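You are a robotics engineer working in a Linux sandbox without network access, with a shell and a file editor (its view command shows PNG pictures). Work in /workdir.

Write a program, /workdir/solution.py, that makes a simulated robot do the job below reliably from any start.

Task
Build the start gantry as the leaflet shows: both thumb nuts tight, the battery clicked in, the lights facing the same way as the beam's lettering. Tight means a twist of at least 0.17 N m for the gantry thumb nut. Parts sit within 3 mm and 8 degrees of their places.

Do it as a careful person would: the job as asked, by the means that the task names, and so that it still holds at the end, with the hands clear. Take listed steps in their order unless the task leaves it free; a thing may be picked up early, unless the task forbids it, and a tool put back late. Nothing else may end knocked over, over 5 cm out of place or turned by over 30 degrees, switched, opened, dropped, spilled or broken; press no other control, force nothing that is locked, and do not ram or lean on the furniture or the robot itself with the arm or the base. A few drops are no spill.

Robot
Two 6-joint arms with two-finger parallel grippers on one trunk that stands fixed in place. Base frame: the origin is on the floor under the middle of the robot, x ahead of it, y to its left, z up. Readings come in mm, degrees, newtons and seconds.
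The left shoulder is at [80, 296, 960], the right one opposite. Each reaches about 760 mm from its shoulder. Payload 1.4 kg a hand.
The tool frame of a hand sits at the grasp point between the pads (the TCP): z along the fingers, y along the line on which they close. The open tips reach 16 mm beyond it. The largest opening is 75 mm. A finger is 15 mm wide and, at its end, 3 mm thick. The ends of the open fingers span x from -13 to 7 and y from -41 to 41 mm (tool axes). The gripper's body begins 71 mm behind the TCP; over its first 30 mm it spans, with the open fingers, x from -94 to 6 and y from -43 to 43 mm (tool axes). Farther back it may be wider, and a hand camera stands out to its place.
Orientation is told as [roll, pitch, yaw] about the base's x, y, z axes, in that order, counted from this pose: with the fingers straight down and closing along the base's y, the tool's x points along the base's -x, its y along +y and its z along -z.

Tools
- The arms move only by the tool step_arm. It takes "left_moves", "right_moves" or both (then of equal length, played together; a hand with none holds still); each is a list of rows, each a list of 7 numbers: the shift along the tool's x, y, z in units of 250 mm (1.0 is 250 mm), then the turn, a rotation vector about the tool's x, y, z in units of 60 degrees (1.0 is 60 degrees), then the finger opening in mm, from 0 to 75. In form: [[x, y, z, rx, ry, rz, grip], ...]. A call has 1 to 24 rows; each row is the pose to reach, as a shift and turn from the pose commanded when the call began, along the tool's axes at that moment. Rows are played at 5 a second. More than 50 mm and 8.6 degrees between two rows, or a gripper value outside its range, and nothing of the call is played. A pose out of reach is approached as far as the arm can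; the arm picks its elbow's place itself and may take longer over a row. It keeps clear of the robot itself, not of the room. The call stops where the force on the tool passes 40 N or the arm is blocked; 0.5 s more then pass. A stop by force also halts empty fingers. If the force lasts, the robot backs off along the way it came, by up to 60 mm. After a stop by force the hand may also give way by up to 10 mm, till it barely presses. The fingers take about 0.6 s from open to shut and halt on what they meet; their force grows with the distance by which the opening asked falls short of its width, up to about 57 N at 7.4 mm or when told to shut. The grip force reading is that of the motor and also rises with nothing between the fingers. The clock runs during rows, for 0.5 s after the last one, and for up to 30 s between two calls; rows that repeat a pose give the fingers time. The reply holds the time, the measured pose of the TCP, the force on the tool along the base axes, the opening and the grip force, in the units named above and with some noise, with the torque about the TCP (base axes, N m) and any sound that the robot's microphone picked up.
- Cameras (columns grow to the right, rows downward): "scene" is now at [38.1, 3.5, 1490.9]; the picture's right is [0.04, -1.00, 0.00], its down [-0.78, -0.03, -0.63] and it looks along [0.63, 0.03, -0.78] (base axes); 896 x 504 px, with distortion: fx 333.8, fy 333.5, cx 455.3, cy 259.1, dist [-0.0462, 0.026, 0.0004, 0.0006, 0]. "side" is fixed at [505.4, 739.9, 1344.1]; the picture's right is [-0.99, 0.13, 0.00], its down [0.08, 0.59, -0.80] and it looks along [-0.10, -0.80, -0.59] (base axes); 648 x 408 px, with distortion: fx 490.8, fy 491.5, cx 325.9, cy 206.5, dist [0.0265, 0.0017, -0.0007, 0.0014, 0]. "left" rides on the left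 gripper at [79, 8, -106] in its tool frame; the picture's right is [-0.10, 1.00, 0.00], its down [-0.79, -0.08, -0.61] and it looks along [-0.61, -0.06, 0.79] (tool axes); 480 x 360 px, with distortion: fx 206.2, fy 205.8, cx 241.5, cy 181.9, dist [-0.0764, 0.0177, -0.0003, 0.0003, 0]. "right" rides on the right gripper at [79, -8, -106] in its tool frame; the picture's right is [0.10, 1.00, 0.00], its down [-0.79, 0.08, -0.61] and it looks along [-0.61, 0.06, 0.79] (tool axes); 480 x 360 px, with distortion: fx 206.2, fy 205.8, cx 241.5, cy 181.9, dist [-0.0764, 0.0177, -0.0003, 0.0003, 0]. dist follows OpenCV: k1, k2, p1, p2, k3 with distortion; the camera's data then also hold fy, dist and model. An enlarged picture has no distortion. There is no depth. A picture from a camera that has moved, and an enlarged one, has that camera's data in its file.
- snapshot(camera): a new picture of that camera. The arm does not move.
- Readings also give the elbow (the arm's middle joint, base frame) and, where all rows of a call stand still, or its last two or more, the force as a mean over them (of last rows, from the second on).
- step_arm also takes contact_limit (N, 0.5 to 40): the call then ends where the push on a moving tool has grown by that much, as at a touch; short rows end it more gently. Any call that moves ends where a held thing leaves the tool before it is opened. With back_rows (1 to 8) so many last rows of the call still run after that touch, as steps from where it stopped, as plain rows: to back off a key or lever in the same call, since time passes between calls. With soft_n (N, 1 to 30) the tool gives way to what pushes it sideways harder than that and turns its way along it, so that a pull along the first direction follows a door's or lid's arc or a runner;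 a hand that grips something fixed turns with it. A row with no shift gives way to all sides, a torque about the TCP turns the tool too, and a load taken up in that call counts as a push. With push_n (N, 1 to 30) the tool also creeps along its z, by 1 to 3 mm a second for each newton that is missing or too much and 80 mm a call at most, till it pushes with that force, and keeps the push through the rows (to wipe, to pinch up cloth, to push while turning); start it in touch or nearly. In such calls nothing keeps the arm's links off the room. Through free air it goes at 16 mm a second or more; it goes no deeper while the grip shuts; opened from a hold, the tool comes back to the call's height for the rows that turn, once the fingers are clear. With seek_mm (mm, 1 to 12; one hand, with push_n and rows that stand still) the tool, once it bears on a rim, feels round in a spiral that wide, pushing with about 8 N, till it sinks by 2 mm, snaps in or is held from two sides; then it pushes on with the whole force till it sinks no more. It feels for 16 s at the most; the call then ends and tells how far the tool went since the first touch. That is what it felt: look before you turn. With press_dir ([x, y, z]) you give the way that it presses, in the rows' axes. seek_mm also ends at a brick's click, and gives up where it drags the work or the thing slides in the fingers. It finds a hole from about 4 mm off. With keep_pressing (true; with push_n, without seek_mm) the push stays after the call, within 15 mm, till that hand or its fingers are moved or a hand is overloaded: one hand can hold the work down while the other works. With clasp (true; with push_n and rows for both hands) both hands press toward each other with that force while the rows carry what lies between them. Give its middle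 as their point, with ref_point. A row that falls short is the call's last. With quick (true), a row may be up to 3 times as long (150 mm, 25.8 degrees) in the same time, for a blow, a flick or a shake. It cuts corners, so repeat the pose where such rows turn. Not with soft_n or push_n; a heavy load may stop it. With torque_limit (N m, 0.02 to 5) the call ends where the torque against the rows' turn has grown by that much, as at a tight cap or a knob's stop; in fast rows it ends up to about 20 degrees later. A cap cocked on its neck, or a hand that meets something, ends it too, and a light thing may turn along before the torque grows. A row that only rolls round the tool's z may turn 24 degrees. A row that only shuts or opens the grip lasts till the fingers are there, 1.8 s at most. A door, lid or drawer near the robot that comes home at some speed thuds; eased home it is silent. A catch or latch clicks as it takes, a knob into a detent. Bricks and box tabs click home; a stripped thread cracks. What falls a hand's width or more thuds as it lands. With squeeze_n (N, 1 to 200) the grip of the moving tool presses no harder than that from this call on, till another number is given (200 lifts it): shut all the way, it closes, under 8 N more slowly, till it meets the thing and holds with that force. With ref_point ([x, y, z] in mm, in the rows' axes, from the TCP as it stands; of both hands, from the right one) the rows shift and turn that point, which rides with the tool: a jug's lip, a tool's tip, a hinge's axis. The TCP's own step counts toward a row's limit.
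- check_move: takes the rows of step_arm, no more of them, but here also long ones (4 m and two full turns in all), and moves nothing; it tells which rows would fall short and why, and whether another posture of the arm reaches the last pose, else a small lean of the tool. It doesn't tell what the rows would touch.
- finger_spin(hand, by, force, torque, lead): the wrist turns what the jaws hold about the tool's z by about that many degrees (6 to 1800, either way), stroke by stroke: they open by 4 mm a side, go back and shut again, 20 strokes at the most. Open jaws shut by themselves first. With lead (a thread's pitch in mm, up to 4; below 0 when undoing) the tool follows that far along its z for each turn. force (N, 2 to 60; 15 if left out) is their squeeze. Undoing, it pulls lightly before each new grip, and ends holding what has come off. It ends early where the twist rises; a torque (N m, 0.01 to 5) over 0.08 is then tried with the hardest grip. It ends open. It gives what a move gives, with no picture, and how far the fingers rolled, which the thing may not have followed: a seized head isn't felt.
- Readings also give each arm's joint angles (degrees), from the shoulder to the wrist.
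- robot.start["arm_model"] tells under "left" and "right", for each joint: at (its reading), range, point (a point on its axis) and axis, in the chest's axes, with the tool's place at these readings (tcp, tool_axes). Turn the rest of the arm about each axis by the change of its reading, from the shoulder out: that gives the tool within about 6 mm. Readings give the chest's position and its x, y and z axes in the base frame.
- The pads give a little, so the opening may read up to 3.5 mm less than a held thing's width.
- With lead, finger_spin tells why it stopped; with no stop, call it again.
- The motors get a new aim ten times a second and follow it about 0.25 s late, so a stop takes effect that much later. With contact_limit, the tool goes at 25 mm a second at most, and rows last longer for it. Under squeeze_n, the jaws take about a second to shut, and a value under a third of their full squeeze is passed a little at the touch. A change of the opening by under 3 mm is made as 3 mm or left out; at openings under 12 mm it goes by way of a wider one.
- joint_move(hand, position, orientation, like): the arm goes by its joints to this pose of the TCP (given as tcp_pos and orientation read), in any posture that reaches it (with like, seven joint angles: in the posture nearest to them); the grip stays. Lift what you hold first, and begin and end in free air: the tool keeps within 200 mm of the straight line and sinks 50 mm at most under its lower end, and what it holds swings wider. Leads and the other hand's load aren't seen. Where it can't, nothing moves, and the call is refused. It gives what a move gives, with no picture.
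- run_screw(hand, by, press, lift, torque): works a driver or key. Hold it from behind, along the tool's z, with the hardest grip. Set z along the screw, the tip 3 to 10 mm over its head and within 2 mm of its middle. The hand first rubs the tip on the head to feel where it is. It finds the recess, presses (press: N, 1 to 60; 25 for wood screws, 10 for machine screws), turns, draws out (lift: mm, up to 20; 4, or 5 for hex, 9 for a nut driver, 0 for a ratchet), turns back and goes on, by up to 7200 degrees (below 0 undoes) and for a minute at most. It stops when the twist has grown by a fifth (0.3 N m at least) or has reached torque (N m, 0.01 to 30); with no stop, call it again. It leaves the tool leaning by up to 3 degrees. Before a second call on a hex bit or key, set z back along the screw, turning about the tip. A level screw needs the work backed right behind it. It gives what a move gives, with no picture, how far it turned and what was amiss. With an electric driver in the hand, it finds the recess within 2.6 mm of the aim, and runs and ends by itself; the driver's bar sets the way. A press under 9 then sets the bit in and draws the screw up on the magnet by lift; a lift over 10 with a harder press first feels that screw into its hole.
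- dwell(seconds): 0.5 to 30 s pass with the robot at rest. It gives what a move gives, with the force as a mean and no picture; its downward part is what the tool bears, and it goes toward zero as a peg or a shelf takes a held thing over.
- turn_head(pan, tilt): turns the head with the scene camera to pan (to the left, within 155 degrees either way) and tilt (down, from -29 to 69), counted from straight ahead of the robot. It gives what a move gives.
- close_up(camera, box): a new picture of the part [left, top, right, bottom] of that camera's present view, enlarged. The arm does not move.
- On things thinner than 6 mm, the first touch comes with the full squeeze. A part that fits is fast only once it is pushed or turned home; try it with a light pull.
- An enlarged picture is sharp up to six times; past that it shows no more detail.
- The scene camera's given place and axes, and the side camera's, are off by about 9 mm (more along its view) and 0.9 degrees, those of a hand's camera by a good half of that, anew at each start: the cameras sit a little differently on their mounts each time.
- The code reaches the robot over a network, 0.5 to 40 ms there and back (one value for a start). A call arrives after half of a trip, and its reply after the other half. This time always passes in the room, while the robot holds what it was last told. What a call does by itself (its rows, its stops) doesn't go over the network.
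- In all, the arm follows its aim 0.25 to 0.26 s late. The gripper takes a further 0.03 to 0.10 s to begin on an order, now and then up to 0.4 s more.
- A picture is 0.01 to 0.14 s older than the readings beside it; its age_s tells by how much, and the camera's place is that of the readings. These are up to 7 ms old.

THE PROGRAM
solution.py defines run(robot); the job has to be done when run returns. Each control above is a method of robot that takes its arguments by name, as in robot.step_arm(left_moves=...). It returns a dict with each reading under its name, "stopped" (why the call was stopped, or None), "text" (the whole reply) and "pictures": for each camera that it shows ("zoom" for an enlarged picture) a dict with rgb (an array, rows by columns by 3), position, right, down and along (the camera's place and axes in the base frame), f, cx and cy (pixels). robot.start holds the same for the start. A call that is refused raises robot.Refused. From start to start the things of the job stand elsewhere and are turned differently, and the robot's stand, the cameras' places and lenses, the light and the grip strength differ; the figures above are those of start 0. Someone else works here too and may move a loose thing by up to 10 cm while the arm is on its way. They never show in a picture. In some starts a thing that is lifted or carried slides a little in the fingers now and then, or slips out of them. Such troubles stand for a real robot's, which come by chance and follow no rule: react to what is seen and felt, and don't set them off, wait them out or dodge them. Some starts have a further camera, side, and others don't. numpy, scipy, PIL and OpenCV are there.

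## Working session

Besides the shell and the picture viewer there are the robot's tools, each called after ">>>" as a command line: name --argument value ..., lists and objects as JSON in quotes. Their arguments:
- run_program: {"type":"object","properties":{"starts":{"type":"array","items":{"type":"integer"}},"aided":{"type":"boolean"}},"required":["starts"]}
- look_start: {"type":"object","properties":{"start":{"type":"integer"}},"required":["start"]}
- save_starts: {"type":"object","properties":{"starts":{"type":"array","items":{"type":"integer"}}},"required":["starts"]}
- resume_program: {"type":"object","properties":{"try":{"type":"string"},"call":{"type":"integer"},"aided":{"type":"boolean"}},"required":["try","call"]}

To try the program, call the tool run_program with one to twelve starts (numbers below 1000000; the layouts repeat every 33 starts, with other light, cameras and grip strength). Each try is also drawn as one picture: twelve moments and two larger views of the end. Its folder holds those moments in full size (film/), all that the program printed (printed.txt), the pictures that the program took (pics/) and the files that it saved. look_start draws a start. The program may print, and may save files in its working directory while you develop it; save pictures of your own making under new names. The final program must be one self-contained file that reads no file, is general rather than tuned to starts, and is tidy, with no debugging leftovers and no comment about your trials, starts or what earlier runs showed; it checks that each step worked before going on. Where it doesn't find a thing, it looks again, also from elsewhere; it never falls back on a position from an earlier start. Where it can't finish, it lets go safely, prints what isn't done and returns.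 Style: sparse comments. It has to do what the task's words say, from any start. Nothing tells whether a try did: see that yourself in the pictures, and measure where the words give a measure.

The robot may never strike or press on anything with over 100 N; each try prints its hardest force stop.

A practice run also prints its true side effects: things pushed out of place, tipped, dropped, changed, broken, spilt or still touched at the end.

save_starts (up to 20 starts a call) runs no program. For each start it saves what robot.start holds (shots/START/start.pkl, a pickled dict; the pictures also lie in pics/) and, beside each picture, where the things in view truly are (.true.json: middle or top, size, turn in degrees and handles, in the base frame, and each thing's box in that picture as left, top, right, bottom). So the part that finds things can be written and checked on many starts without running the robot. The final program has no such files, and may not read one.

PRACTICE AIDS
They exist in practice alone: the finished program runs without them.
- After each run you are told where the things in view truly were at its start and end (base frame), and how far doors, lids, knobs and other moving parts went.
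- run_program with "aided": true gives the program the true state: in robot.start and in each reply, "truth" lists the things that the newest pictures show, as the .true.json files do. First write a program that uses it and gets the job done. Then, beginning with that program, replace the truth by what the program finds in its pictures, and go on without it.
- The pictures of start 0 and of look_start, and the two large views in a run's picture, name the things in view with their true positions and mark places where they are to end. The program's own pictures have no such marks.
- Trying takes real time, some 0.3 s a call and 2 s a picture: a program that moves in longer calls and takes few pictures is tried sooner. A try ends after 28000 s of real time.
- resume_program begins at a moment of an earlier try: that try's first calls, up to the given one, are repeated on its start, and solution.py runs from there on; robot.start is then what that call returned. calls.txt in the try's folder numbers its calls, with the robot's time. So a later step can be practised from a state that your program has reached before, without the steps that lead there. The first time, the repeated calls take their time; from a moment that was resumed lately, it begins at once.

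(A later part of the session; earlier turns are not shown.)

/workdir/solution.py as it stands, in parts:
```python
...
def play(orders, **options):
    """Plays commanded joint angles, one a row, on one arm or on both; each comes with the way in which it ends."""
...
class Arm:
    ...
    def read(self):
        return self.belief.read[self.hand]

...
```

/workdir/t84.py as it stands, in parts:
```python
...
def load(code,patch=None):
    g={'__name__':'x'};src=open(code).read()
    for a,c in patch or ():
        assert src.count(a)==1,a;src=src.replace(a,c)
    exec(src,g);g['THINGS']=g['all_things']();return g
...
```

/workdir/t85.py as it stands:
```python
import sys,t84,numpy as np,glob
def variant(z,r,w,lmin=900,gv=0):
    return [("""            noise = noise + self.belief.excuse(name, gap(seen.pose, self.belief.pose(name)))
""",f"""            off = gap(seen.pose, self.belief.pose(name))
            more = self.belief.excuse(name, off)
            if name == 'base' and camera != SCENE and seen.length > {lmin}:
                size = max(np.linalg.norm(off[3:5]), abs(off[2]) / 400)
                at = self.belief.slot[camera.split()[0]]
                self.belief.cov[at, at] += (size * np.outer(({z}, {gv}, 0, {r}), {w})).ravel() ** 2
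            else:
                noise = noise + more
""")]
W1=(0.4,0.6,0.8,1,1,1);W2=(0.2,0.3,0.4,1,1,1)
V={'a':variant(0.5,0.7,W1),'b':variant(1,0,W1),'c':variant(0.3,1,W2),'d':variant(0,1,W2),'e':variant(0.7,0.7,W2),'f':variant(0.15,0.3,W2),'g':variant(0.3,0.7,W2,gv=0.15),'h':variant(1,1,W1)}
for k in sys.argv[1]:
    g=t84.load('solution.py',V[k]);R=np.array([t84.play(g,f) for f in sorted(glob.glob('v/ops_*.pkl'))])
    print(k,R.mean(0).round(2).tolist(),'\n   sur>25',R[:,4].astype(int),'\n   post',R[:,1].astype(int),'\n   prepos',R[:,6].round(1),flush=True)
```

```bash
cd /workdir; cat > t86.py <<'E'
import sys,t84,numpy as np
sys.argv=[sys.argv[0],'']+sys.argv[1:];exec(open('t85.py').read())
g=t84.load('solution.py',V[sys.argv[2]]);t84.play(g,f'v/ops_{sys.argv[3]}.pkl',True)
E
python3 t86.py a 042_start250 | awk '$6>20 || $7>20' | cut -c1-170 | head -70
```

```text
9 scene base L2641 sur 3 sp 80.3 [-0.31 -1.03 -0.53 -0.75  0.22  0.  ] [ 0.08  0.02 -0.13 -0.03  0.02 -0.01] 
24 left  base L2380 sur 2 sp 26.3 [  0.47   7.31 -10.98   0.31   1.89   2.17] [-0.02  0.    0.02  0.03  0.02  0.02] [-0.48 -1.07 -0.24  0.27 -0.71  1.6 ]
28 left  base L1956 sur 3 sp 2.4 [ 1.29  3.94  0.81  0.36  0.09 -0.1 ] [-0.    0.05  0.1   0.02 -0.03 -0.02] [-0.88 -0.1  -1.34  0.21 -0.76  1.21]
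32 left  base L1735 sur 7 sp 1.6 [-0.8   0.65 -2.12 -0.46  0.51 -0.06] [ 0.12  0.   -0.16 -0.17  0.19 -0.14] [-1.    0.06 -2.05  0.53 -0.48  1.24]
38 right base L2072 sur 9 sp 33.3 [-2.33 35.77  4.62  2.27 -2.73  2.7 ] [-0.01 -0.01  0.04 -0.01 -0.04  0.01] [-2.38 -0.63  0.42  3.79  0.88  0.55]
43 right base L2308 sur 71 sp 4.7 [-8.56  0.99  8.51 -0.17 -3.4   0.61] [-0.01 -0.01  0.01  0.   -0.01 -0.  ] [-2.44 -0.27 -0.18  4.88  1.25  1.15]
47 right base L2549 sur 4 sp 17.3 [13.01  6.29  3.69  1.05 -0.04  0.12] [-0.02  0.    0.04 -0.01  0.03 -0.  ] [-2.33  0.41 -1.2   5.98  0.4   1.94]
50 scene base L2640 sur 3 sp 4.2 [ 0.87 -0.06 -0.11 -0.06  0.16  0.56] [ 0.04  0.01 -0.07 -0.03  0.05  0.  ] 
72 left  base L1554 sur 10 sp 1.2 [-1.06  2.64 -0.93  0.05  0.33  0.17] [-0.24  0.24  0.19 -0.06  0.1  -0.07] [-0.82  0.   -0.7   0.05 -0.47  1.36]
114 left  base L1965 sur 11 sp 1.4 [ 0.1   2.54  0.2  -0.07  0.23 -0.02] [-0.02  0.05 -0.01 -0.12  0.18 -0.08] [-0.49 -0.53 -0.26  0.07 -0.4   1.37]
116 left  base L1623 sur 6 sp 0.9 [ 0.3  -1.22  0.54 -0.26  0.19 -0.07] [ 0.01 -0.04 -0.04 -0.08  0.19 -0.06] [-0.49 -0.58 -0.29  0.09 -0.39  1.46]
118 left  base L1528 sur 8 sp 0.8 [ 0.71  0.99 -0.72  0.05  0.08  0.04] [ 0.06 -0.01 -0.1  -0.05  0.1  -0.04] [-0.52 -0.52 -0.23  0.07 -0.38  1.4 ]
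126 right base L2175 sur 45 sp 2.4 [ 6.94 -5.4   4.18 -0.6  -1.04 -0.57] [-0.02 -0.03  0.03 -0.01 -0.   -0.  ] [-2.39  0.86 -3.57  6.83  0.92  1.36]
128 right base L2025 sur 97 sp 6.0 [-0.66  0.56 -0.23  0.62  1.27  0.34] [ 0.    0.02 -0.03 -0.01  0.07  0.01] [-2.16  0.74 -3.32  6.48  0.43  1.36]
130 right base L1977 sur 0 sp 8.8 [-0.27 -1.19 -0.87 -0.17  0.16 -0.06] [ 0.    0.   -0.01 -0.    0.02  0.  ] [-2.12  0.73 -3.32  6.29  0.56  1.37]
144 left  base L1590 sur 6 sp 3.8 [-2.53  2.5   0.31 -0.16  0.46  1.65] [-0.03  0.01  0.02 -0.02  0.17 -0.01] [-0.58 -0.52 -0.25  0.04 -0.35  1.4 ]
146 right base L2197 sur 37 sp 5.0 [ 4.38  3.17  6.01  0.06 -1.64 -0.08] [ 0.   -0.    0.   -0.01 -0.01 -0.  ] [-2.34  0.76 -3.16  6.5   0.93  1.4 ]
147 left  base L1590 sur 1 sp 9.4 [ 4.21 -0.61  0.01 -0.01  0.29 -0.02] [ 0.01 -0.01 -0.01 -0.    0.   -0.  ] [-0.59 -0.55 -0.23  0.04 -0.35  1.41]
148 right base L2197 sur 3 sp 2.2 [-2.16  0.55  0.13 -0.04 -0.34  0.03] [-0.01 -0.02  0.03 -0.01 -0.04 -0.  ] [-2.63  1.09 -3.51  6.61  1.05  1.22]
168 left  base L1028 sur 61 sp 3.5 [ 2.93 -0.94  0.98  0.43  1.35  0.06] [-0.11  0.12  0.27  0.08  0.07  0.02] [-0.55 -0.78  0.18 -0.63 -0.36  1.43]
172 right base L1102 sur 14 sp 7.9 [ 5.41  1.02  0.28  0.08 -2.44 -0.83] [ 0.2   0.31 -0.55  0.13 -0.3  -0.08] [-2.68  1.16 -3.62  7.55  2.12  2.45]
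181 scene tower 1 L875 sur 4843 sp 43.4 [  0.48   1.25  -0.76 -24.41  83.63   0.55] [  0.09   0.04  -0.69 -24.95  83.46   0.03] 
231 right base L2168 sur 27 sp 4.8 [-6.23  5.52 10.21  1.25  0.03 -0.96] [-0.01 -0.02  0.02  0.   -0.   -0.  ] [-2.72  1.32 -3.42  7.38  1.77  2.35]
236 right base L2871 sur 2 sp 0.2 [ 0.03 -0.08  0.29  0.03 -0.05 -0.03] [ 0.02 -0.03  0.12  0.01 -0.02 -0.02] [-2.71  1.32 -3.42  7.38  1.76  2.36]
243 right base L2826 sur 0 sp 0.2 [-0.06 -0.05  0.16  0.02 -0.01 -0.01] [-0.04 -0.04  0.1   0.01 -0.01 -0.  ] [-2.58  1.9  -4.03  7.55  1.79  2.3 ]
250 right base L2891 sur 0 sp 1.4 [-0.15 -0.04  0.15 -0.01  0.04  0.01] [-0.05 -0.1   0.12 -0.01  0.03 -0.  ] [-2.58  1.93 -4.07  7.57  1.79  2.27]
257 right base L2771 sur 1 sp 0.2 [-0.18 -0.07  0.07 -0.02  0.01  0.01] [-0.1  -0.05  0.05 -0.02  0.    0.  ] [-2.59  1.95 -4.06  7.54  1.82  2.24]
266 right base L2822 sur 1 sp 0.1 [-0.06  0.1  -0.02  0.03 -0.02  0.01] [-0.04  0.07 -0.02  0.02 -0.02  0.01] [-2.6   1.98 -4.1   7.59  1.83  2.21]
272 right base L2855 sur 0 sp 1.4 [-0.07  0.11 -0.06  0.01  0.01  0.01] [ 0.02  0.05 -0.05  0.01  0.01  0.  ] [-2.6   1.98 -4.12  7.6   1.83  2.2 ]
279 right base L2821 sur 1 sp 0.2 [-0.05  0.16 -0.2   0.05 -0.04  0.01] [-0.    0.14 -0.17  0.04 -0.03  0.01] [-2.6   1.99 -4.11  7.59  1.84  2.21]
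286 right base L2785 sur 0 sp 0.1 [-0.    0.15 -0.1   0.03 -0.02  0.02] [ 0.01  0.12 -0.09  0.03 -0.02  0.01] [-2.61  1.99 -4.11  7.6   1.84  2.19]
293 right base L2825 sur 0 sp 0.1 [-0.02  0.13 -0.08  0.03 -0.01  0.01] [-0.01  0.11 -0.07  0.03 -0.01  0.01] [-2.61  1.99 -4.12  7.61  1.84  2.19]
299 right base L2886 sur 0 sp 1.4 [-0.02  0.11 -0.1   0.03 -0.    0.02] [ 0.03  0.07 -0.09  0.02 -0.    0.  ] [-2.61  1.99 -4.11  7.61  1.84  2.2 ]
306 right base L2787 sur 0 sp 0.2 [-0.08 -0.01  0.01 -0.01 -0.01  0.01] [-0.04 -0.01  0.01 -0.01 -0.01  0.01] [-2.61  1.99 -4.11  7.6   1.85  2.2 ]
312 right base L2786 sur 0 sp 0.1 [ 0.02  0.16 -0.2   0.04 -0.02  0.  ] [ 0.04  0.16 -0.19  0.04 -0.02  0.  ] [-2.62  1.99 -4.11  7.62  1.85  2.19]
318 right base L2851 sur 0 sp 1.4 [-0.01  0.11 -0.14  0.01  0.02  0.01] [ 0.04  0.11 -0.13  0.01  0.01  0.  ] [-2.62  1.99 -4.11  7.62  1.85  2.19]
325 right base L2715 sur 0 sp 0.2 [-0.08 -0.02  0.06 -0.04 -0.    0.  ] [-0.05 -0.03  0.05 -0.03 -0.    0.  ] [-2.62  1.98 -4.1   7.6   1.86  2.19]
335 right base L2852 sur 1 sp 0.1 [ 0.03  0.27 -0.25  0.06 -0.03  0.01] [ 0.05  0.24 -0.24  0.06 -0.03  0.01] [-2.62  1.98 -4.11  7.62  1.87  2.18]
341 right base L2863 sur 2 sp 0.1 [-0.03  0.19 -0.17  0.05  0.09  0.02] [-0.01  0.17 -0.16  0.05  0.08  0.02] [-2.62  1.99 -4.11  7.62  1.87  2.18]
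347 right base L2924 sur 0 sp 1.4 [-0.01  0.15 -0.15  0.02 -0.    0.01] [ 0.05  0.12 -0.14  0.02 -0.    0.  ] [-2.63  1.98 -4.11  7.62  1.87  2.18]
360 scene tower 1 L753 sur 22154 sp 49.1 [-87.66  80.96   0.18 118.75 133.55   0.64] [ -0.02  -0.     0.17 117.26 134.86   0.62] 
380 left  base L369 sur 4 sp 5.0 [ 4.35 -1.03 -0.97  0.13 -0.46  0.56] [ 0.27 -0.03 -0.38 -0.06 -0.31  0.06] [-0.69 -0.53  0.03 -0.29 -0.28  1.03]
396 right tower 1 L554 sur 95 sp 5.2 [ 1.89  0.64 -5.6   1.16  3.53  5.01] [-0.01 -0.   -5.29  0.96  3.59 -0.01] [-2.67  2.02 -4.06  7.54  1.94  2.23]
412 left  base L2248 sur 5 sp 1.2 [-1.15  1.03 -1.88  0.04  0.21 -0.16] [ 0.11 -0.17 -0.21 -0.07 -0.01 -0.03] [-0.67 -0.6  -0.06 -0.23 -0.36  1.11]
417 left  base L2282 sur 1 sp 0.2 [ 0.09 -0.05 -0.17 -0.06  0.01 -0.04] [ 0.08 -0.07 -0.14 -0.05 -0.   -0.02] [-0.67 -0.62 -0.07 -0.22 -0.36  1.12]
417 left  tower 1 L556 sur 47 sp 2.8 [-6.16 -0.76  8.55  0.08 -0.59  2.03] [ 0.01 -0.    0.   -0.   -0.01  0.01] [-0.67 -0.61 -0.07 -0.22 -0.36  1.12]
425 right tower 1 L502 sur 41 sp 2.3 [ 6.15  0.72 -8.24  0.04  0.69 -1.06] [ 0.03  0.02 -0.    0.   -0.   -0.14] [-2.35  1.91 -3.24  6.72  0.46  2.89]
427 left  base L2284 sur 1 sp 0.2 [ 0.15 -0.06 -0.16 -0.05  0.   -0.02] [ 0.1  -0.05 -0.12 -0.03  0.   -0.01] [-0.67 -0.62 -0.08 -0.21 -0.37  1.12]
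427 left  tower 1 L548 sur 46 sp 2.0 [-5.59 -0.75  8.    1.24  0.76 -0.94] [ 0.01 -0.01 -0.02  0.03  0.04 -0.01] [-0.67 -0.62 -0.09 -0.21 -0.37  1.12]
437 left  base L2302 sur 1 sp 0.1 [0.06 0.14 0.04 0.01 0.02 0.02] [0.04 0.11 0.03 0.01 0.02 0.01] [-0.65 -0.61 -0.09 -0.2  -0.37  1.12]
437 left  tower 1 L541 sur 34 sp 1.5 [-0.62 -0.96  7.33  0.05 -1.07  0.81] [-0.01  0.01  0.   -0.   -0.01  0.02] [-0.65 -0.61 -0.09 -0.2  -0.37  1.12]
440 right tower 1 L501 sur 30 sp 1.5 [ 0.43  0.83 -7.27 -0.15  1.04 -0.04] [ 0.01  0.01 -0.   -0.01  0.   -0.  ] [-2.19  1.43 -2.73  6.57  0.8   3.31]
442 left  base L2296 sur 1 sp 0.1 [0.02 0.17 0.08 0.02 0.03 0.02] [0.02 0.13 0.06 0.02 0.03 0.01] [-0.65 -0.61 -0.09 -0.2  -0.37  1.11]
442 left  tower 1 L542 sur 41 sp 1.4 [-0.66 -0.31  7.37  0.02 -1.21  1.6 ] [-0.01  0.01  0.01 -0.01 -0.01  0.01] [-0.65 -0.61 -0.09 -0.2  -0.37  1.11]
445 right tower 1 L502 sur 31 sp 1.4 [ 0.46  0.39 -7.27  0.12  1.15 -0.99] [ 0.05  0.04 -0.    0.02 -0.   -0.19] [-2.19  1.39 -2.68  6.56  0.82  3.28]
447 left  base L2264 sur 0 sp 1.1 [ 0.13 -0.   -0.09 -0.02 -0.03  0.01] [ 0.06 -0.07 -0.09 -0.02 -0.03 -0.01] [-0.65 -0.6  -0.09 -0.2  -0.37  1.11]
447 left  tower 1 L585 sur 35 sp 1.4 [-0.41 -0.02  7.94 -0.22 -1.22  0.9 ] [-0.04  0.02  0.03 -0.04 -0.05  0.01] [-0.65 -0.6  -0.09 -0.2  -0.37  1.11]
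452 left  base L2174 sur 0 sp 1.1 [ 0.12 -0.08 -0.11 -0.04  0.   -0.04] [ 0.06 -0.1  -0.1  -0.03  0.   -0.02] [-0.63 -0.56 -0.11 -0.2  -0.37  1.11]
452 left  tower 1 L801 sur 31 sp 1.3 [-0.8   0.37  6.44  0.17 -0.16 -0.76] [-0.05  0.04  0.04 -0.01 -0.02 -0.02] [-0.63 -0.56 -0.11 -0.2  -0.37  1.11]
455 right tower 1 L501 sur 28 sp 1.3 [ 0.76 -0.83 -6.35 -0.65  0.35 -0.43] [ 0.01 -0.07 -0.   -0.05  0.01 -0.1 ] [-2.18  1.13 -2.16  6.48  0.98  2.94]
457 left  base L2301 sur 2 sp 1.1 [-0.12  0.29  0.29  0.07  0.03  0.03] [-0.13  0.19  0.21  0.05  0.02  0.01] [-0.63 -0.56 -0.09 -0.22 -0.36  1.11]
457 left  tower 1 L756 sur 35 sp 1.2 [-1.2   2.19  7.87  0.82 -0.08  0.33] [-0.05  0.04  0.06 -0.   -0.01  0.01] [-0.63 -0.56 -0.09 -0.22 -0.36  1.11]
460 right tower 1 L501 sur 34 sp 1.4 [ 1.13 -2.16 -7.68 -0.87  0.09 -0.55] [ 0.01 -0.07 -0.   -0.05  0.01 -0.12] [-2.17  1.12 -2.14  6.45  0.99  2.94]
462 left  base L2378 sur 1 sp 1.1 [ 0.09  0.02 -0.05 -0.06 -0.06 -0.02] [ 0.03 -0.03 -0.03 -0.04 -0.05 -0.  ] [-0.63 -0.56 -0.1  -0.21 -0.37  1.11]
462 left  tower 1 L690 sur 33 sp 1.2 [-1.17  2.35  8.16  0.62 -0.3   0.35] [-0.06  0.05  0.09 -0.01 -0.02  0.01] [-0.63 -0.56 -0.1  -0.22 -0.37  1.11]
465 right tower 1 L501 sur 32 sp 1.5 [ 0.95 -2.43 -7.98 -0.62  0.29 -0.44] [ 0.01 -0.07 -0.   -0.05  0.01 -0.09] [-2.17  1.11 -2.13  6.43  1.    2.94]
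467 left  base L2422 sur 0 sp 1.1 [ 0.07  0.07  0.01 -0.03 -0.05  0.  ] [ 0.    0.01  0.01 -0.02 -0.04  0.  ] [-0.63 -0.56 -0.1  -0.21 -0.37  1.11]
467 left  tower 1 L669 sur 68 sp 1.1 [ 1.84  2.75 10.65  0.77 -0.7   0.38] [ 0.01 -0.    0.   -0.   -0.01  0.01] [-0.63 -0.56 -0.1  -0.21 -0.37  1.11]
473 right base L202 sur 33 sp 1.8 [-2.1   1.54 -4.55 -0.63 -0.4  -0.88] [-0.3   0.09 -4.48 -0.62 -0.38 -0.14] [-2.18  1.1  -2.13  6.42  1.02  2.95]
475 left  base L2430 sur 7 sp 1.1 [ 1.31 -1.17  0.38  0.09  0.02  0.76] [-0.17  0.24  0.32  0.07  0.02  0.03] [-0.68 -0.52 -0.11 -0.24 -0.35  1.13]
```

```bash
cd /workdir; python3 t86.py a 042_start263 | grep -E "sur (2[5-9]|[3-9][0-9]|[0-9]{3,}) " | cut -c1-170 | head -40; echo; python3 t86.py a 042_start253 | grep -E "sur (2[5-9]|[3-9][0-9]|[0-9]{3,}) " | cut -c1-170 | head -40
```

```text
43 right base L2351 sur 97 sp 4.2 [ 2.34 13.48 -5.37 -0.21  2.97  0.74] [ 0.    0.   -0.   -0.01  0.01  0.  ] [ 1.79 -1.01 -1.   -0.26 -2.09  1.57]
52 right base L2485 sur 44 sp 2.6 [ 6.68 -3.66 -1.48 -0.09  0.3  -0.5 ] [-0.01  0.    0.01  0.    0.02 -0.  ] [ 0.1  -1.51 -0.97  0.4   0.85  1.91]
56 right base L2037 sur 185 sp 3.5 [-2.05  8.63 -5.77  0.76  2.88  1.51] [ 0.    0.01 -0.01 -0.    0.02  0.  ] [ 0.47 -1.7   0.02 -0.97 -0.16  1.55]
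65 right base L2109 sur 42 sp 4.1 [-2.04 10.33  4.4  -0.68  0.63  0.26] [ 0.   -0.06  0.07 -0.03  0.01  0.01] [ 1.65 -0.66 -1.21 -0.6  -1.92  1.56]
129 right flag L196 sur 30 sp 1.3 [-0.74  1.52 -0.77 -0.05  1.79 -0.13] [-0.03  0.29 -0.71 -0.09  1.72 -0.07] [ 1.4  -0.47 -0.51 -0.99 -1.86  1.05]
132 right flag L185 sur 27 sp 1.1 [ 1.23  1.09 -0.82 -0.05  1.71  0.11] [-0.03  0.25 -0.74 -0.04  1.69  0.05] [ 1.39 -0.54 -0.4  -1.06 -1.86  1.04]
174 right base L2243 sur 35 sp 2.1 [-0.25 -0.71 -3.63 -0.15  0.82  0.37] [-0.    0.02 -0.04 -0.07  0.14  0.  ] [ 1.51 -1.94  1.09 -2.45 -1.91  0.7 ]
272 left  base L2424 sur 25 sp 1.1 [-2.49 -0.42 -1.45 -0.02  0.4  -0.17] [ 0.   -0.01 -0.01 -0.    0.03 -0.  ] [ 1.32  0.57 -0.65  1.06 -1.53  1.5 ]
304 right base L2193 sur 26 sp 1.8 [-2.03  1.63 -1.35 -0.38 -0.17  0.07] [-0.   -0.01  0.02 -0.04 -0.   -0.01] [ 1.85 -1.96  1.57 -2.85 -1.97  1.02]
309 right tower 2 L733 sur 192 sp 0.9 [-0.05  6.14 -3.75  0.36 -0.15  0.08] [-0.   -0.    0.01  0.02 -0.01  0.01] [ 1.86 -1.96  1.58 -2.92 -1.98  1.09]
315 left  tower 2 L560 sur 168 sp 0.7 [-0.06 -5.66  3.76  0.02  0.09 -0.6 ] [-0.02  0.   -0.    0.01  0.01 -0.12] [ 1.4   0.38 -0.46  1.1  -1.65  1.35]
317 right tower 2 L739 sur 154 sp 0.9 [ 0.12  5.43 -3.2  -0.11 -0.    0.55] [ 0.02  0.02 -0.01 -0.    0.    0.01] [ 1.85 -1.93  1.56 -2.9  -1.97  1.08]
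325 left  tower 2 L581 sur 162 sp 0.7 [-0.13 -5.39  3.32 -0.14  0.1  -0.67] [-0.03 -0.01  0.   -0.02  0.01 -0.15] [ 1.4   0.38 -0.46  1.1  -1.65  1.36]
327 right tower 2 L741 sur 172 sp 0.8 [ 0.21  5.29 -3.58  0.15 -0.11  0.53] [ 0.03  0.03 -0.01  0.01 -0.01  0.01] [ 1.86 -1.93  1.55 -2.89 -1.97  1.08]
330 left  tower 2 L581 sur 179 sp 0.7 [-0.22 -5.13  3.49 -0.12  0.1  -0.69] [-0.04 -0.01  0.   -0.02  0.01 -0.16] [ 1.4   0.38 -0.46  1.1  -1.64  1.36]
332 right tower 2 L743 sur 176 sp 0.8 [ 0.03  4.86 -3.31  0.04 -0.08  0.47] [-0.    0.    0.    0.01 -0.01  0.01] [ 1.86 -1.92  1.54 -2.88 -1.97  1.09]
336 left  tower 2 L581 sur 176 sp 0.6 [-0.01 -4.94  3.13  0.07  0.05 -0.62] [-0.01  0.01  0.    0.01  0.01 -0.11] [ 1.4   0.38 -0.46  1.1  -1.64  1.36]
338 right tower 2 L740 sur 53 sp 0.8 [-0.18  3.87 -2.85 -0.11 -0.26  0.31] [-0.01 -0.01  0.01  0.   -0.01  0.01] [ 1.85 -1.92  1.54 -2.88 -1.98  1.09]
341 left  tower 2 L559 sur 63 sp 0.9 [ 0.02 -3.83  3.57 -0.32  0.31 -0.29] [-0.01 -0.    0.01 -0.03  0.01 -0.05] [ 1.4   0.39 -0.46  1.09 -1.64  1.36]
343 right tower 2 L708 sur 64 sp 0.9 [-0.25  5.65 -3.17  0.49 -0.23  0.4 ] [-0.01 -0.01  0.02  0.01 -0.01  0.01] [ 1.86 -1.92  1.54 -2.87 -1.98  1.09]
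346 left  base L428 sur 65 sp 1.7 [ 1.51 -6.6   2.97 -0.67 -0.11 -0.1 ] [ 0.03 -0.01  2.91 -0.66 -0.09 -0.01] [ 1.4   0.38 -0.45  1.09 -1.64  1.36]
346 left  tower 2 L559 sur 61 sp 0.8 [ 0.17 -5.5   3.16 -0.37  0.22 -0.45] [-0.01 -0.    0.01 -0.04  0.01 -0.07] [ 1.4   0.39 -0.45  1.09 -1.64  1.36]
348 right base L2410 sur 79 sp 1.2 [-0.98  7.13 -0.55  0.3  -0.02  0.21] [ 0.07  0.15 -0.14  0.07 -0.02  0.01] [ 1.86 -1.97  1.46 -2.78 -2.05  1.13]
351 left  base L600 sur 39 sp 1.7 [-1.8  -3.01  2.57 -0.53 -0.19  0.12] [-0.04 -0.02  2.51 -0.52 -0.18  0.02] [ 1.46  0.38 -0.36  1.02 -1.67  1.38]
353 right base L2429 sur 30 sp 1.1 [ 1.74  2.73  0.14 -0.19 -0.13 -0.21] [-0.03 -0.06  0.06 -0.04  0.   -0.01] [ 1.77 -1.82  1.35 -2.73 -2.04  1.14]
358 right tower 2 L556 sur 25 sp 0.5 [-0.62 -2.27  0.57 -0.18 -0.15 -0.06] [-0.07 -0.09  0.15  0.01 -0.02 -0.01] [ 1.72 -1.82  1.34 -2.62 -2.05  0.99]
364 left  base L781 sur 31 sp 1.7 [-1.05 -3.59  1.96 -0.51 -0.02  0.03] [-0.03 -0.01  1.92 -0.49 -0.02  0.01] [ 1.49  0.39 -0.3   0.98 -1.71  1.42]
366 right base L2692 sur 25 sp 1.0 [ 0.94  3.11  0.14 -0.13  0.12 -0.02] [-0.03 -0.08  0.08 -0.06  0.04  0.  ] [ 1.71 -1.81  1.37 -2.65 -2.02  0.95]
644 left  base L276 sur 232 sp 0.9 [ 1.15 -2.14 -4.54 -1.66 -1.29 -0.34] [ 0.11 -0.02 -4.55 -1.66 -1.27 -0.05] [ 1.77  0.46 -0.23  1.16 -1.7   1.57]

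43 right base L2195 sur 41 sp 3.9 [-3.77 -1.29 -0.8  -0.17 -2.01  0.13] [ 0.12 -0.05 -0.14  0.09 -0.19  0.08] [-0.59  0.15  0.26  1.66 -1.36  0.32]
166 right base L1465 sur 196 sp 0.2 [-0.49 -0.23  0.34  0.03  1.65 -0.24] [-0.04 -0.04  0.07 -0.03  0.07  0.03] [-0.8   0.11 -0.02  3.51 -0.92  1.3 ]
184 right base L1431 sur 102 sp 0.6 [ 0.52  0.14  0.09 -0.1  -1.25  0.31] [ 0.    0.   -0.01  0.   -0.05 -0.03] [-0.88  0.2  -0.16  3.58 -0.96  1.71]
191 right tower 1 L723 sur 78 sp 0.6 [ 0.42 -0.18 -0.09 -1.3   0.58 -2.56] [-0.01 -0.03 -0.   -0.03  0.01 -0.01] [-0.91  0.24 -0.33  3.82 -0.86  1.67]
201 right base L1450 sur 144 sp 0.3 [ 0.03  0.15 -0.36  0.27  1.3  -0.07] [ 0.08  0.06 -0.09  0.04  0.06  0.08] [-0.76  0.06  0.04  3.44 -1.01  1.38]
205 left  tower 1 L570 sur 53 sp 0.5 [ 3.08 -0.09 -0.16  0.18  1.81  0.47] [ 0.03 -0.   -0.03  0.01  0.01  0.05] [-0.57 -0.87  1.06  0.59 -1.04  1.25]
207 right base L1453 sur 65 sp 0.5 [ 0.42  0.05  0.35 -0.3  -1.1   0.03] [-0.1  -0.08  0.13 -0.06 -0.03 -0.08] [-0.88  0.17 -0.19  3.69 -0.91  1.67]
224 right base L1459 sur 140 sp 0.3 [-0.37 -0.16  0.2  -0.    1.38 -0.27] [-0.04 -0.04  0.08 -0.03  0.07  0.02] [-0.77  0.08 -0.06  3.64 -0.95  1.3 ]
232 left  tower 1 L571 sur 44 sp 0.5 [ 3.37 -0.11 -0.18  0.08  1.48 -0.1 ] [ 0.03 -0.02 -0.03  0.    0.01 -0.03] [-0.57 -0.85  1.08  0.58 -1.04  1.25]
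238 left  tower 1 L571 sur 78 sp 0.4 [ 3.51 -0.18  0.09  0.08  1.5  -0.1 ] [ 0.   -0.01 -0.    0.    0.   -0.02] [-0.57 -0.85  1.09  0.58 -1.04  1.25]
240 right tower 1 L728 sur 94 sp 0.7 [-3.55  0.48  0.23 -0.08 -1.55  0.4 ] [ 0.03  0.06  0.02 -0.01  0.    0.03] [-0.73  0.02  0.02  3.55 -1.11  1.38]
244 left  tower 1 L571 sur 82 sp 0.5 [ 3.32 -0.33 -0.06  0.11  1.53 -0.16] [ 0.01 -0.01 -0.01  0.    0.01 -0.03] [-0.57 -0.86  1.07  0.58 -1.04  1.25]
246 right base L1452 sur 149 sp 0.6 [ 0.04 -0.13 -0.11 -0.18 -1.54 -0.19] [-0.    0.01 -0.03  0.01 -0.07 -0.05] [-0.95  0.29 -0.45  3.95 -0.76  1.65]
253 right base L1447 sur 107 sp 0.4 [-0.4  -0.14  0.2   0.02  1.42 -0.13] [-0.03 -0.04  0.07 -0.03  0.08  0.04] [-0.78  0.12 -0.15  3.69 -0.95  1.32]
261 left  tower 1 L572 sur 56 sp 0.5 [ 3.86 -0.26 -0.76  0.16  1.74 -0.04] [ 0.03 -0.01 -0.03  0.    0.01 -0.01] [-0.57 -0.86  1.05  0.59 -1.04  1.25]
263 right base L1444 sur 102 sp 0.5 [ 0.22  0.09 -0.04 -0.15 -1.4   0.08] [-0.01  0.   -0.02  0.01 -0.06 -0.05] [-0.94  0.3  -0.46  3.96 -0.78  1.66]
272 right base L1451 sur 120 sp 0.4 [-0.38 -0.15  0.21  0.03  1.45 -0.16] [-0.03 -0.03  0.07 -0.03  0.08  0.03] [-0.76  0.09 -0.1   3.65 -1.01  1.34]
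276 left  tower 1 L572 sur 38 sp 0.5 [ 3.18 -0.18  0.08  0.1   1.43 -0.1 ] [ 0.01 -0.01 -0.01  0.    0.01 -0.02] [-0.57 -0.86  1.03  0.59 -1.04  1.25]
283 left  tower 1 L572 sur 76 sp 0.5 [ 3.05 -0.28  0.43  0.12  1.62 -0.07] [-0.   -0.01  0.    0.    0.   -0.01] [-0.57 -0.86  1.02  0.59 -1.04  1.25]
291 left  tower 1 L573 sur 108 sp 0.4 [ 4.07 -0.29 -0.49  0.19  1.86 -0.15] [ 0.03 -0.01 -0.03  0.    0.01 -0.03] [-0.57 -0.86  1.02  0.59 -1.04  1.25]
296 left  tower 1 L573 sur 115 sp 0.3 [ 3.96 -0.29 -0.5   0.1   1.85 -0.06] [ 0.04 -0.01 -0.04  0.    0.01 -0.01] [-0.57 -0.86  1.02  0.59 -1.04  1.25]
302 left  tower 1 L573 sur 117 sp 0.3 [ 3.85 -0.26 -0.75  0.15  1.86 -0.01] [ 0.03 -0.01 -0.04  0.    0.01 -0.  ] [-0.57 -0.86  1.02  0.59 -1.04  1.25]
304 right base L1415 sur 81 sp 0.5 [ 0.29  0.01  0.29 -0.2  -1.    0.14] [-0.08 -0.06  0.09 -0.05 -0.05 -0.07] [-0.86  0.19 -0.24  3.72 -0.95  1.62]
312 left  base L2553 sur 37 sp 1.2 [1.71 0.44 0.42 0.18 1.   0.42] [-0.05  0.02  0.05  0.04  0.18  0.01] [-0.59 -0.93  1.3   0.08 -1.02  1.34]
314 right base L1209 sur 25 sp 1.6 [-2.99  0.49  0.1   0.41  0.95 -0.33] [ 0.09  0.08 -0.14  0.06  0.04  0.02] [-0.85  0.23 -0.33  3.84 -1.02  1.29]
324 right tower 1 L592 sur 40 sp 0.5 [ 0.89 -0.11 -0.77 -0.75  0.18 -1.89] [ 0.   -0.01 -0.05 -0.08  0.04 -0.01] [-0.9   0.25 -0.33  3.83 -0.98  1.32]
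330 left  base L3053 sur 41 sp 1.5 [ 1.44 -1.12 -0.16 -0.34 -0.9  -0.19] [ 0.02 -0.   -0.02 -0.02 -0.06  0.  ] [-0.52 -0.8   1.23 -0.28 -0.77  1.39]
332 right tower 1 L798 sur 30 sp 1.0 [ 0.63 -0.29 -0.77 -0.74 -1.06 -1.54] [ 0.   -0.01 -0.02 -0.03  0.01 -0.01] [-0.91  0.25 -0.33  3.82 -0.97  1.36]
359 right tower 2 L748 sur 56 sp 1.1 [-0.75  0.79 -3.57  0.36  0.04 -0.98] [-0.01 -0.    0.    0.    0.   -0.01] [-1.    0.51 -0.7   3.67 -0.78  2.08]
367 left  tower 2 L583 sur 46 sp 0.8 [ 0.5  -0.53  3.61 -0.26 -0.01  0.2 ] [ 0.02 -0.03  0.   -0.03 -0.    0.07] [-0.44 -0.74  1.07  0.35 -1.19  1.07]
389 right base L2217 sur 52 sp 0.1 [-0.17 -0.37  0.31  0.09  0.69 -0.01] [-0.04 -0.06  0.05  0.    0.12  0.06] [-0.97  0.33 -0.57  3.54 -0.87  2.09]
420 right tower 2 L633 sur 36 sp 0.5 [-0.19  0.26 -1.52  0.68 -0.51 -0.05] [-0.    0.01 -0.    0.01 -0.   -0.01] [-1.    0.95 -1.15  3.92 -0.82  1.73]
718 left  base L432 sur 30 sp 0.8 [-0.61 -1.93 -2.25 -0.39  0.01 -0.22] [ 0.02  0.   -2.21 -0.38  0.   -0.03] [-0.8  -0.    0.54  0.28 -1.24  1.08]
```

```bash
cd /workdir; ./lg.sh 042 253 a | grep -E "right +base" | sed -n 8,22p; ls runs/042_start253 | grep -E "^f0(5[5-9]|6[0-9])" ; sed -n 150,287p src/c_vision.py
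```

```text
 f046 119 t158 right base b0.8 c0.7 L2415 [-0.5 -1.3 -3.5 -0. -2.2 0.2]
 f054 146 t193 right base b0.8 c0.7 L1403 [1.7 1.4 0.3 0.7 -2.5 -0.9]
 f057 151 t195 right base b0.8 c0.7 L1453 [-0.1 -0. 0.3 0.7 -2.2 -0.3]
 f062 161 t202 right base b0.8 c0.7 L1464 [-0.2 -0.1 0.4 0.6 -2.1 -0.2]
 f067 166 t204 right base b0.7 c0.8 L1466 [-0.6 -0.4 0.8 0.5 -0.4 -0.3]
 f072 174 t209 right base b0.7 c0.8 L1462 [-0.2 -0.1 0.2 0.2 -0. -0.1]
 f077 184 t216 right base b0.8 c0.7 L1431 [0.2 0.1 0.1 0. -1.3 0.1]
 f082 191 t221 right base b0.8 c0.7 L1453 [0.4 0.3 -0.4 0.1 -1.7 -0.1]
 f086 201 t227 right base b0.7 c0.7 L1451 [-0.4 -0.2 -0. 0.1 -0.1 -0.1]
 f091 207 t234 right base b0.8 c0.7 L1454 [0.5 0.2 0.1 -0.1 -1.3 0. ]
 f096 214 t238 right base b0.8 c0.7 L1445 [0.2 0.1 -0.2 0. -1.7 -0.2]
 f101 224 t245 right base b0.7 c0.7 L1459 [-0.3 -0.1 0. 0.1 -0. -0.2]
 f106 234 t252 right base b0.7 c0.8 L1455 [-0.2 -0. 0. 0.1 -0. -0.1]
 f111 240 t255 right base b0.7 c0.8 L1451 [-0.1 -0. 0. 0. 0. -0.1]
 f115 246 t262 right base b0.8 c0.7 L1452 [0. 0. -0.2 -0.1 -1.6 -0.2]
f055_base.jpg
f056_tower1.jpg
f057_base.jpg
f058_tower1.jpg
f059_tower1.jpg
f060_base.jpg
f061_tower1.jpg
f062_base.jpg
f063_tower1.jpg
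f064_tower1.jpg
f065_base.jpg
f066_tower1.jpg
f067_base.jpg
f068_tower1.jpg
f069_tower1.jpg
    normal = unit(np.c_[along[:, 1], -along[:, 0]])
    normal *= np.sign(((view.project(W + 0.1 * across)[0] - uv) * normal).sum(1))[:, None]
    scale = view.f / depth
    half = int(max(4, span * np.median(scale) + 3))
    steps = np.arange(-half, half + 1.0)
    at = uv[:, None] + steps[None, :, None] * normal[:, None]
    along = unit(along)[:, None]
    tone = sum(sample(view.tone, at + k * along) for k in (-1.2, 0, 1.2)) / 3
    slope = np.linalg.norm(tone[:, 2:] - tone[:, :-2], axis=2) * view.holds(at[:, 1:-1], 1)
    before, here, after = slope[:, :-2], slope[:, 1:-1], slope[:, 2:]
    strength = np.where((here > before) & (here >= after), here ** 2 / (here ** 2 + 0.9 ** 2), 0)
    offset = steps[2:-2] + 0.5 * (before - after) / np.minimum(before - 2 * here + after, -1e-6) * (strength > 0)
    kind = E[:, 17].astype(int)
    for k in np.unique(kind[kind != ANY]):
        rows = kind == k
        like = sample(view.colour(k), at[rows])
        inner, outer = like[:, :-4], like[:, 4:]
        strength[rows] *= (0.1 + 0.9 * inner) * np.where(border[rows, None], 1 - 0.7 * outer, 0.2 + 0.8 * outer)
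    best = np.argsort(-strength, axis=1)[:, :6]
    global LAST; LAST = INDEX, (P - E[:, :3]) / np.maximum(E[:, 15:16], 1e-9)  #D
    length = E[:, 18] * slant
    if (kind == TEAL).any():  # glare washes the battery's stripes out
        length *= 1 - 0.95 * (kind == TEAL) * sample(view.colour(WHITE), uv[None])[0]
    return dict(P=P, uv=uv, normal=normal, scale=scale, length=length, line=E[:, 19].astype(int),
                weight=np.minimum(length * scale / 6, 1),
                offset=np.take_along_axis(offset, best, 1), strength=np.take_along_axis(strength, best, 1))


def edge_terms(view, e, T, width):
    """Residuals in mm, their derivatives by a nudge of T, their weights, and how well each sample is backed."""
    W = apply(T, e['P'])
    uv = view.project(W)[0]
    miss = e['offset'] - ((uv - e['uv']) * e['normal']).sum(1)[:, None]
    sigma = np.maximum(width * e['scale'], 0.7)[:, None]
    share = e['strength'] * np.exp(-0.5 * (miss / sigma) ** 2)
    total = share.sum(1)
    residual = (share * miss).sum(1) / (total + 1e-9) / e['scale']
    slope = np.c_[e['normal'], -((uv - view.middle) * e['normal']).sum(1) / view.f] @ view.pose[:3, :3].T
    J = np.c_[slope, np.cross(W - T[:3, 3], slope)]
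    backing = total / (total + 0.1)
    noise = 0.25 ** 2 + (0.8 / e['scale']) ** 2 + 0.3 * width ** 2
    return residual, J, e['weight'] * backing / noise, backing


def normal_equations(found, T, width):
    """The information and the pull on T, and how well each sample is backed.

    All edges may seem a little too far out or in, and each line a little on its own; that much says nothing."""
    M, backings = np.zeros((8, 8)), []
    for view, e in found:
        residual, J, weight, backing = edge_terms(view, e, T, width)
        A = np.c_[J, np.hypot(0.35 / e['scale'], 0.08), residual]
        own = np.hypot(0.15 / e['scale'], 0.06)
        sums = np.array([np.bincount(e['line'], weight * own * column) for column in (*A.T, own)])
        M += (A.T * weight) @ A - sums[:8] / (1 + sums[8]) @ sums[:8].T
        backings.append(backing)
    M -= np.outer(M[6], M[6]) / (1 + M[6, 6])
    return M[:6, :6], M[:6, 7], np.concatenate(backings)


Fit = collections.namedtuple('Fit', 'score pose information backed length coloured')


def fit(views, shape, T, prior, blockers=(), width=1.6, expected=None):
    """Moves T till the shape's edges lie on the pictures', starting `width` mm wide; `prior` is an information."""
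    expected = T if expected is None else expected
    for width in np.geomspace(width, shape.rough, max(2, round(math.log2(2 * width / shape.rough)))):
        found = [(v, seen_edges(v, shape, T, blockers, 2.5 * width)) for v in views]
        found = [(v, e) for v, e in found if e is not None]
        if not found:
            return Fit(-1e3, T, np.zeros((6, 6)), 0.0, 0.0, 0.0)
        for _ in range(5):
            H, pull, backing = normal_equations(found, T, width)
            T = nudged(T, np.linalg.solve(H + prior, pull + prior @ gap(expected, T)))
    length = np.concatenate([e['length'] for _, e in found])
    (colour,), area = match(views[0], shape, T, blockers=blockers)
    off = gap(T, expected)
    return Fit(length @ (backing - 0.5) + colour / 12 - off @ prior @ off, T, H, np.average(backing, weights=length),
               length.sum(), max(colour / (area + 10), -1))


def slide(view, shape, T, span, blockers=(), level=False):
    """Shifts T across the view, or over the table, to where its colours match best."""
    for reach, n in ((span, 8), (span / 6, 3)):
        centre = apply(T, shape.centre)
        a, b = (EX, EY) if level else view.pose[:3, :2].T
        grid = np.array([i * a + j * b for i in range(-n, n + 1) for j in range(-n, n + 1)]) * reach / n
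        score, _ = match(view, shape, T, view.project(centre + grid)[0] - view.project(centre)[0], blockers)
        T = tf(grid[np.argmax(score - 0.2 * np.linalg.norm(grid, axis=1))]) @ T
    return T


def track(views, shape, T, cov, spread, blockers, start=None):
    """The best fit of a shape that is expected at T, with that covariance and `spread` mm of doubt in its outline."""
    cov = 3 * cov + variance(0.3, 0.15)
    prior, random = np.linalg.inv(cov), np.random.default_rng(0)
    best = max((fit(views, shape, T if start is None else start, prior, blockers, width, T)
                for width in (0.5, np.clip(1.5 * spread, 1.1, 2.4))), key=lambda f: f.score)
    if best.length < 25:
        return best
    for k in range(int(np.clip(2 * spread, 1, 24))):
        if best.backed > (0.8 if spread > 6 else 0.7) and (k or spread < 1.6):
            break
        guess = nudged(best.pose if k % 2 else T, 0.5 * random.multivariate_normal(np.zeros(6), cov) * (k > 0))
        guess = slide(views[0], shape, guess, 4 + 3 * spread, blockers)
        best = max(best, fit(views, shape, guess, prior, blockers, 2.4, T), key=lambda f: f.score)
    off = gap(best.pose, T)
    if off @ prior @ off > 5:
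        freer = fit(views, shape, best.pose, prior / 12, blockers, 1.6, T)
        best = freer if freer.backed > best.backed + 0.025 else best
    return best


def resting(shape, R, xy):
    """The pose of a shape that lies on the table, turned by R, with its middle over xy."""
    low = (shape.corners @ R.T)[:, 2].min()
    return tf(np.r_[np.asarray(xy)[:2] - (R @ shape.centre)[:2], TABLE - low], R)


def guesses(view, shape, rests, heart, point, span, blockers, keep):
    """The resting poses whose colours match best, with the shape's `heart` about in line with a point."""
    found = []
    every = max(1, len(shape.skin) // 600) | 1
    grid = np.array([(i, j, 0) for i in range(-6, 7) for j in range(-6, 7)]) * span / 6
    step = min(20, 550 / np.linalg.norm(shape.corners - heart, axis=1).max())
    for R, period in rests:
        centre = view.on_plane(view.project(point)[0], apply(resting(shape, R, (0, 0)), heart)[2])[0]
        shifts = view.project(centre + grid)[0] - view.project(centre)[0]
        for yaw in np.linspace(0, period * RAD, math.ceil(period / step), endpoint=False):
            T = tf(centre, rz(yaw) @ R) @ tf(-heart)
            score, _ = match(view, shape, T, shifts, blockers, every)
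            found.append((score.max(), tf(grid[score.argmax()]) @ T))
    found.sort(key=lambda f: -f[0])
    best = []
    for _, T in found:
        if len(best) < keep and all(np.linalg.norm(gap(T, B)[3:]) > 25 * RAD for B in best):
            best.append(T)
    return best
```

```bash
cd /workdir; cat t61.py; python3 - <<'E'
import cv2,glob,numpy as np
ims=[cv2.imread(glob.glob(f'runs/042_start253/f{k:03d}_*')[0]) for k in (62,67)]
print([i.shape for i in ims])
cv2.imwrite('v/m.png',np.hstack([cv2.resize(i,(960,720),interpolation=cv2.INTER_CUBIC) for i in ims]))
E
```

```text
"""t61.py RUN_startS NAME CK STEP: dump identify/measure calls of NAME from a checkpoint for a step"""
import sys,pickle,copy,os,numpy as np
import replay
d,part,ck,step=sys.argv[1:5]
out=[]
def hook(g):
    os.makedirs(f'/tmp/rp_{d}',exist_ok=True)
    E=g['Eyes']; pic=E.picture
    def picture(s,*a,**k):
        v=pic(s,*a,**k); v.rec=s.robot.log[-1][2]; v.wood0=v.wood; return v
    E.picture=picture
    for fn in ('measure','identify'):
        def wrap(f,fn=fn):
            def w(s,views,name,*a,**k):
                if name.startswith(part):
                    vs=views if fn=='measure' else [views]
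                    out.append(dict(fn=fn,name=name,a=copy.deepcopy(a),k=copy.deepcopy(k),n=len(s.robot.log),k0=getattr(s,'k',0)+1,belief=copy.deepcopy(s.belief.__dict__),known=list(s.known),
                        width={h:x.width for h,x in s.arms.items()},views=[(v.camera,v.rec['file'],v.rec['pics']['zoom'],v.wood0) for v in vs]))
                return f(s,views,name,*a,**k)
            return w
        setattr(E,fn,wrap(getattr(E,fn)))
    E.trace=lambda s,*a: setattr(s,'k',getattr(s,'k',0)+1)
    g['checkpoint']=lambda *a:None
def work(j):
    for s in step.split(','):
        j.persist(getattr(j,s)) if hasattr(j,s) else j.persist(j.step,s)
try: replay.rp_from('runs/'+d,int(ck),work,hook)
except Exception as e: print('exc',repr(e))
pickle.dump(out,open(f'v/set_{d}_{part}{ck}.pkl','wb'));print(d,len(out))
[(358, 480, 3), (358, 480, 3)]
```

View /workdir/v/m.png

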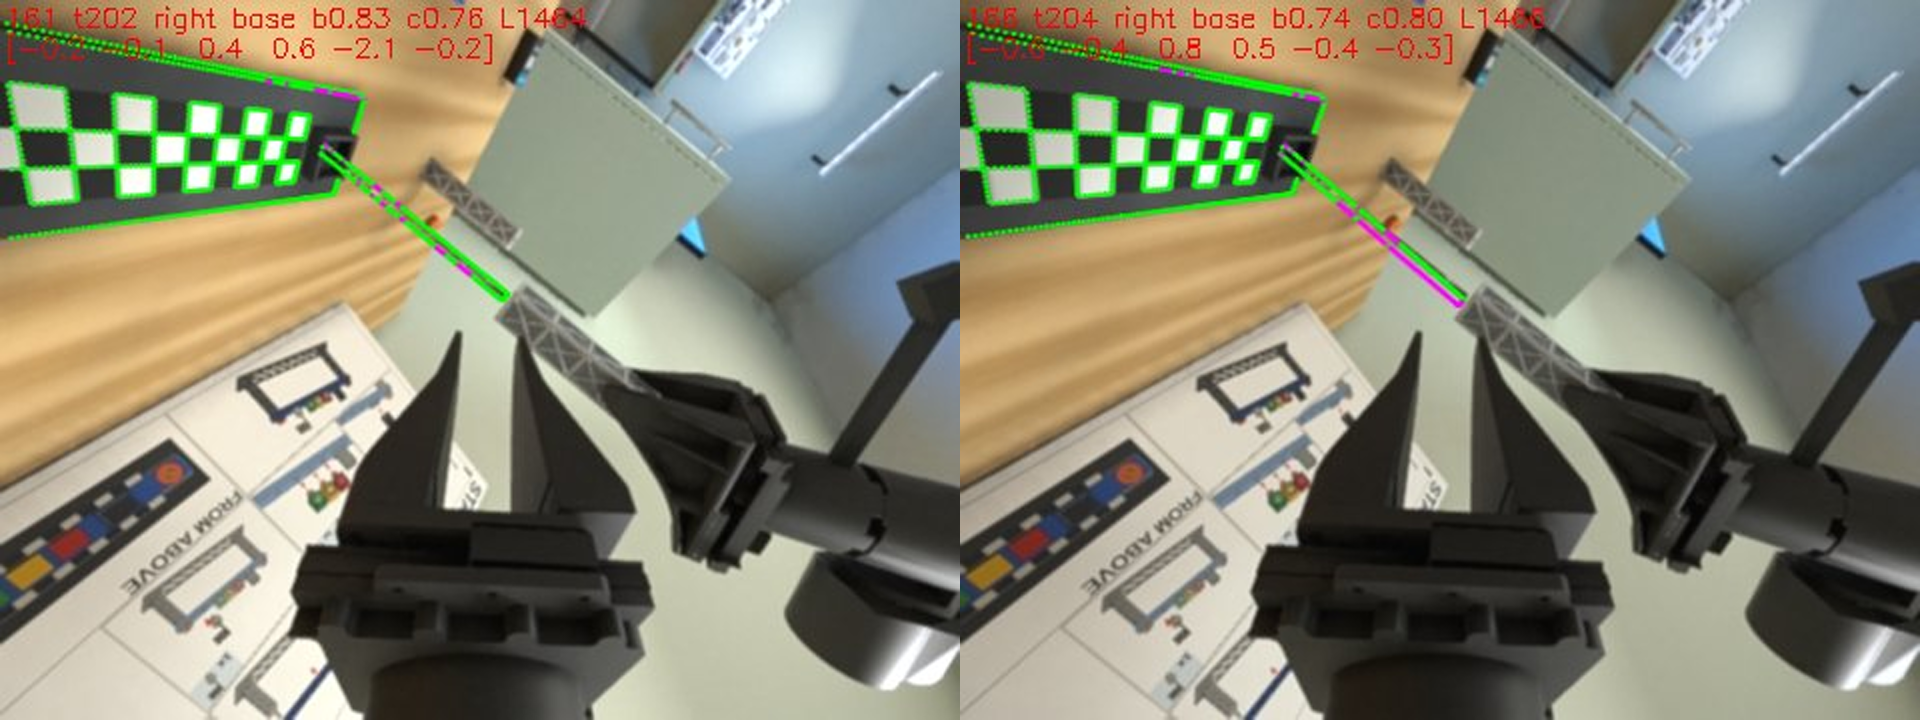

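```bash
cd /workdir; python3 - <<'E'
import cv2,glob,numpy as np
ims=[cv2.resize(cv2.imread(glob.glob(f'runs/{r}/f{k:03d}_*')[0]),(720,540),interpolation=cv2.INTER_CUBIC) for r,k in (('042_start250',22),('042_start253',22),('042_start263',22),('042_start263',26))]
cv2.imwrite('v/m.png',np.vstack([np.hstack(ims[:2]),np.hstack(ims[2:])]))
E
```

```text
(no output)
```

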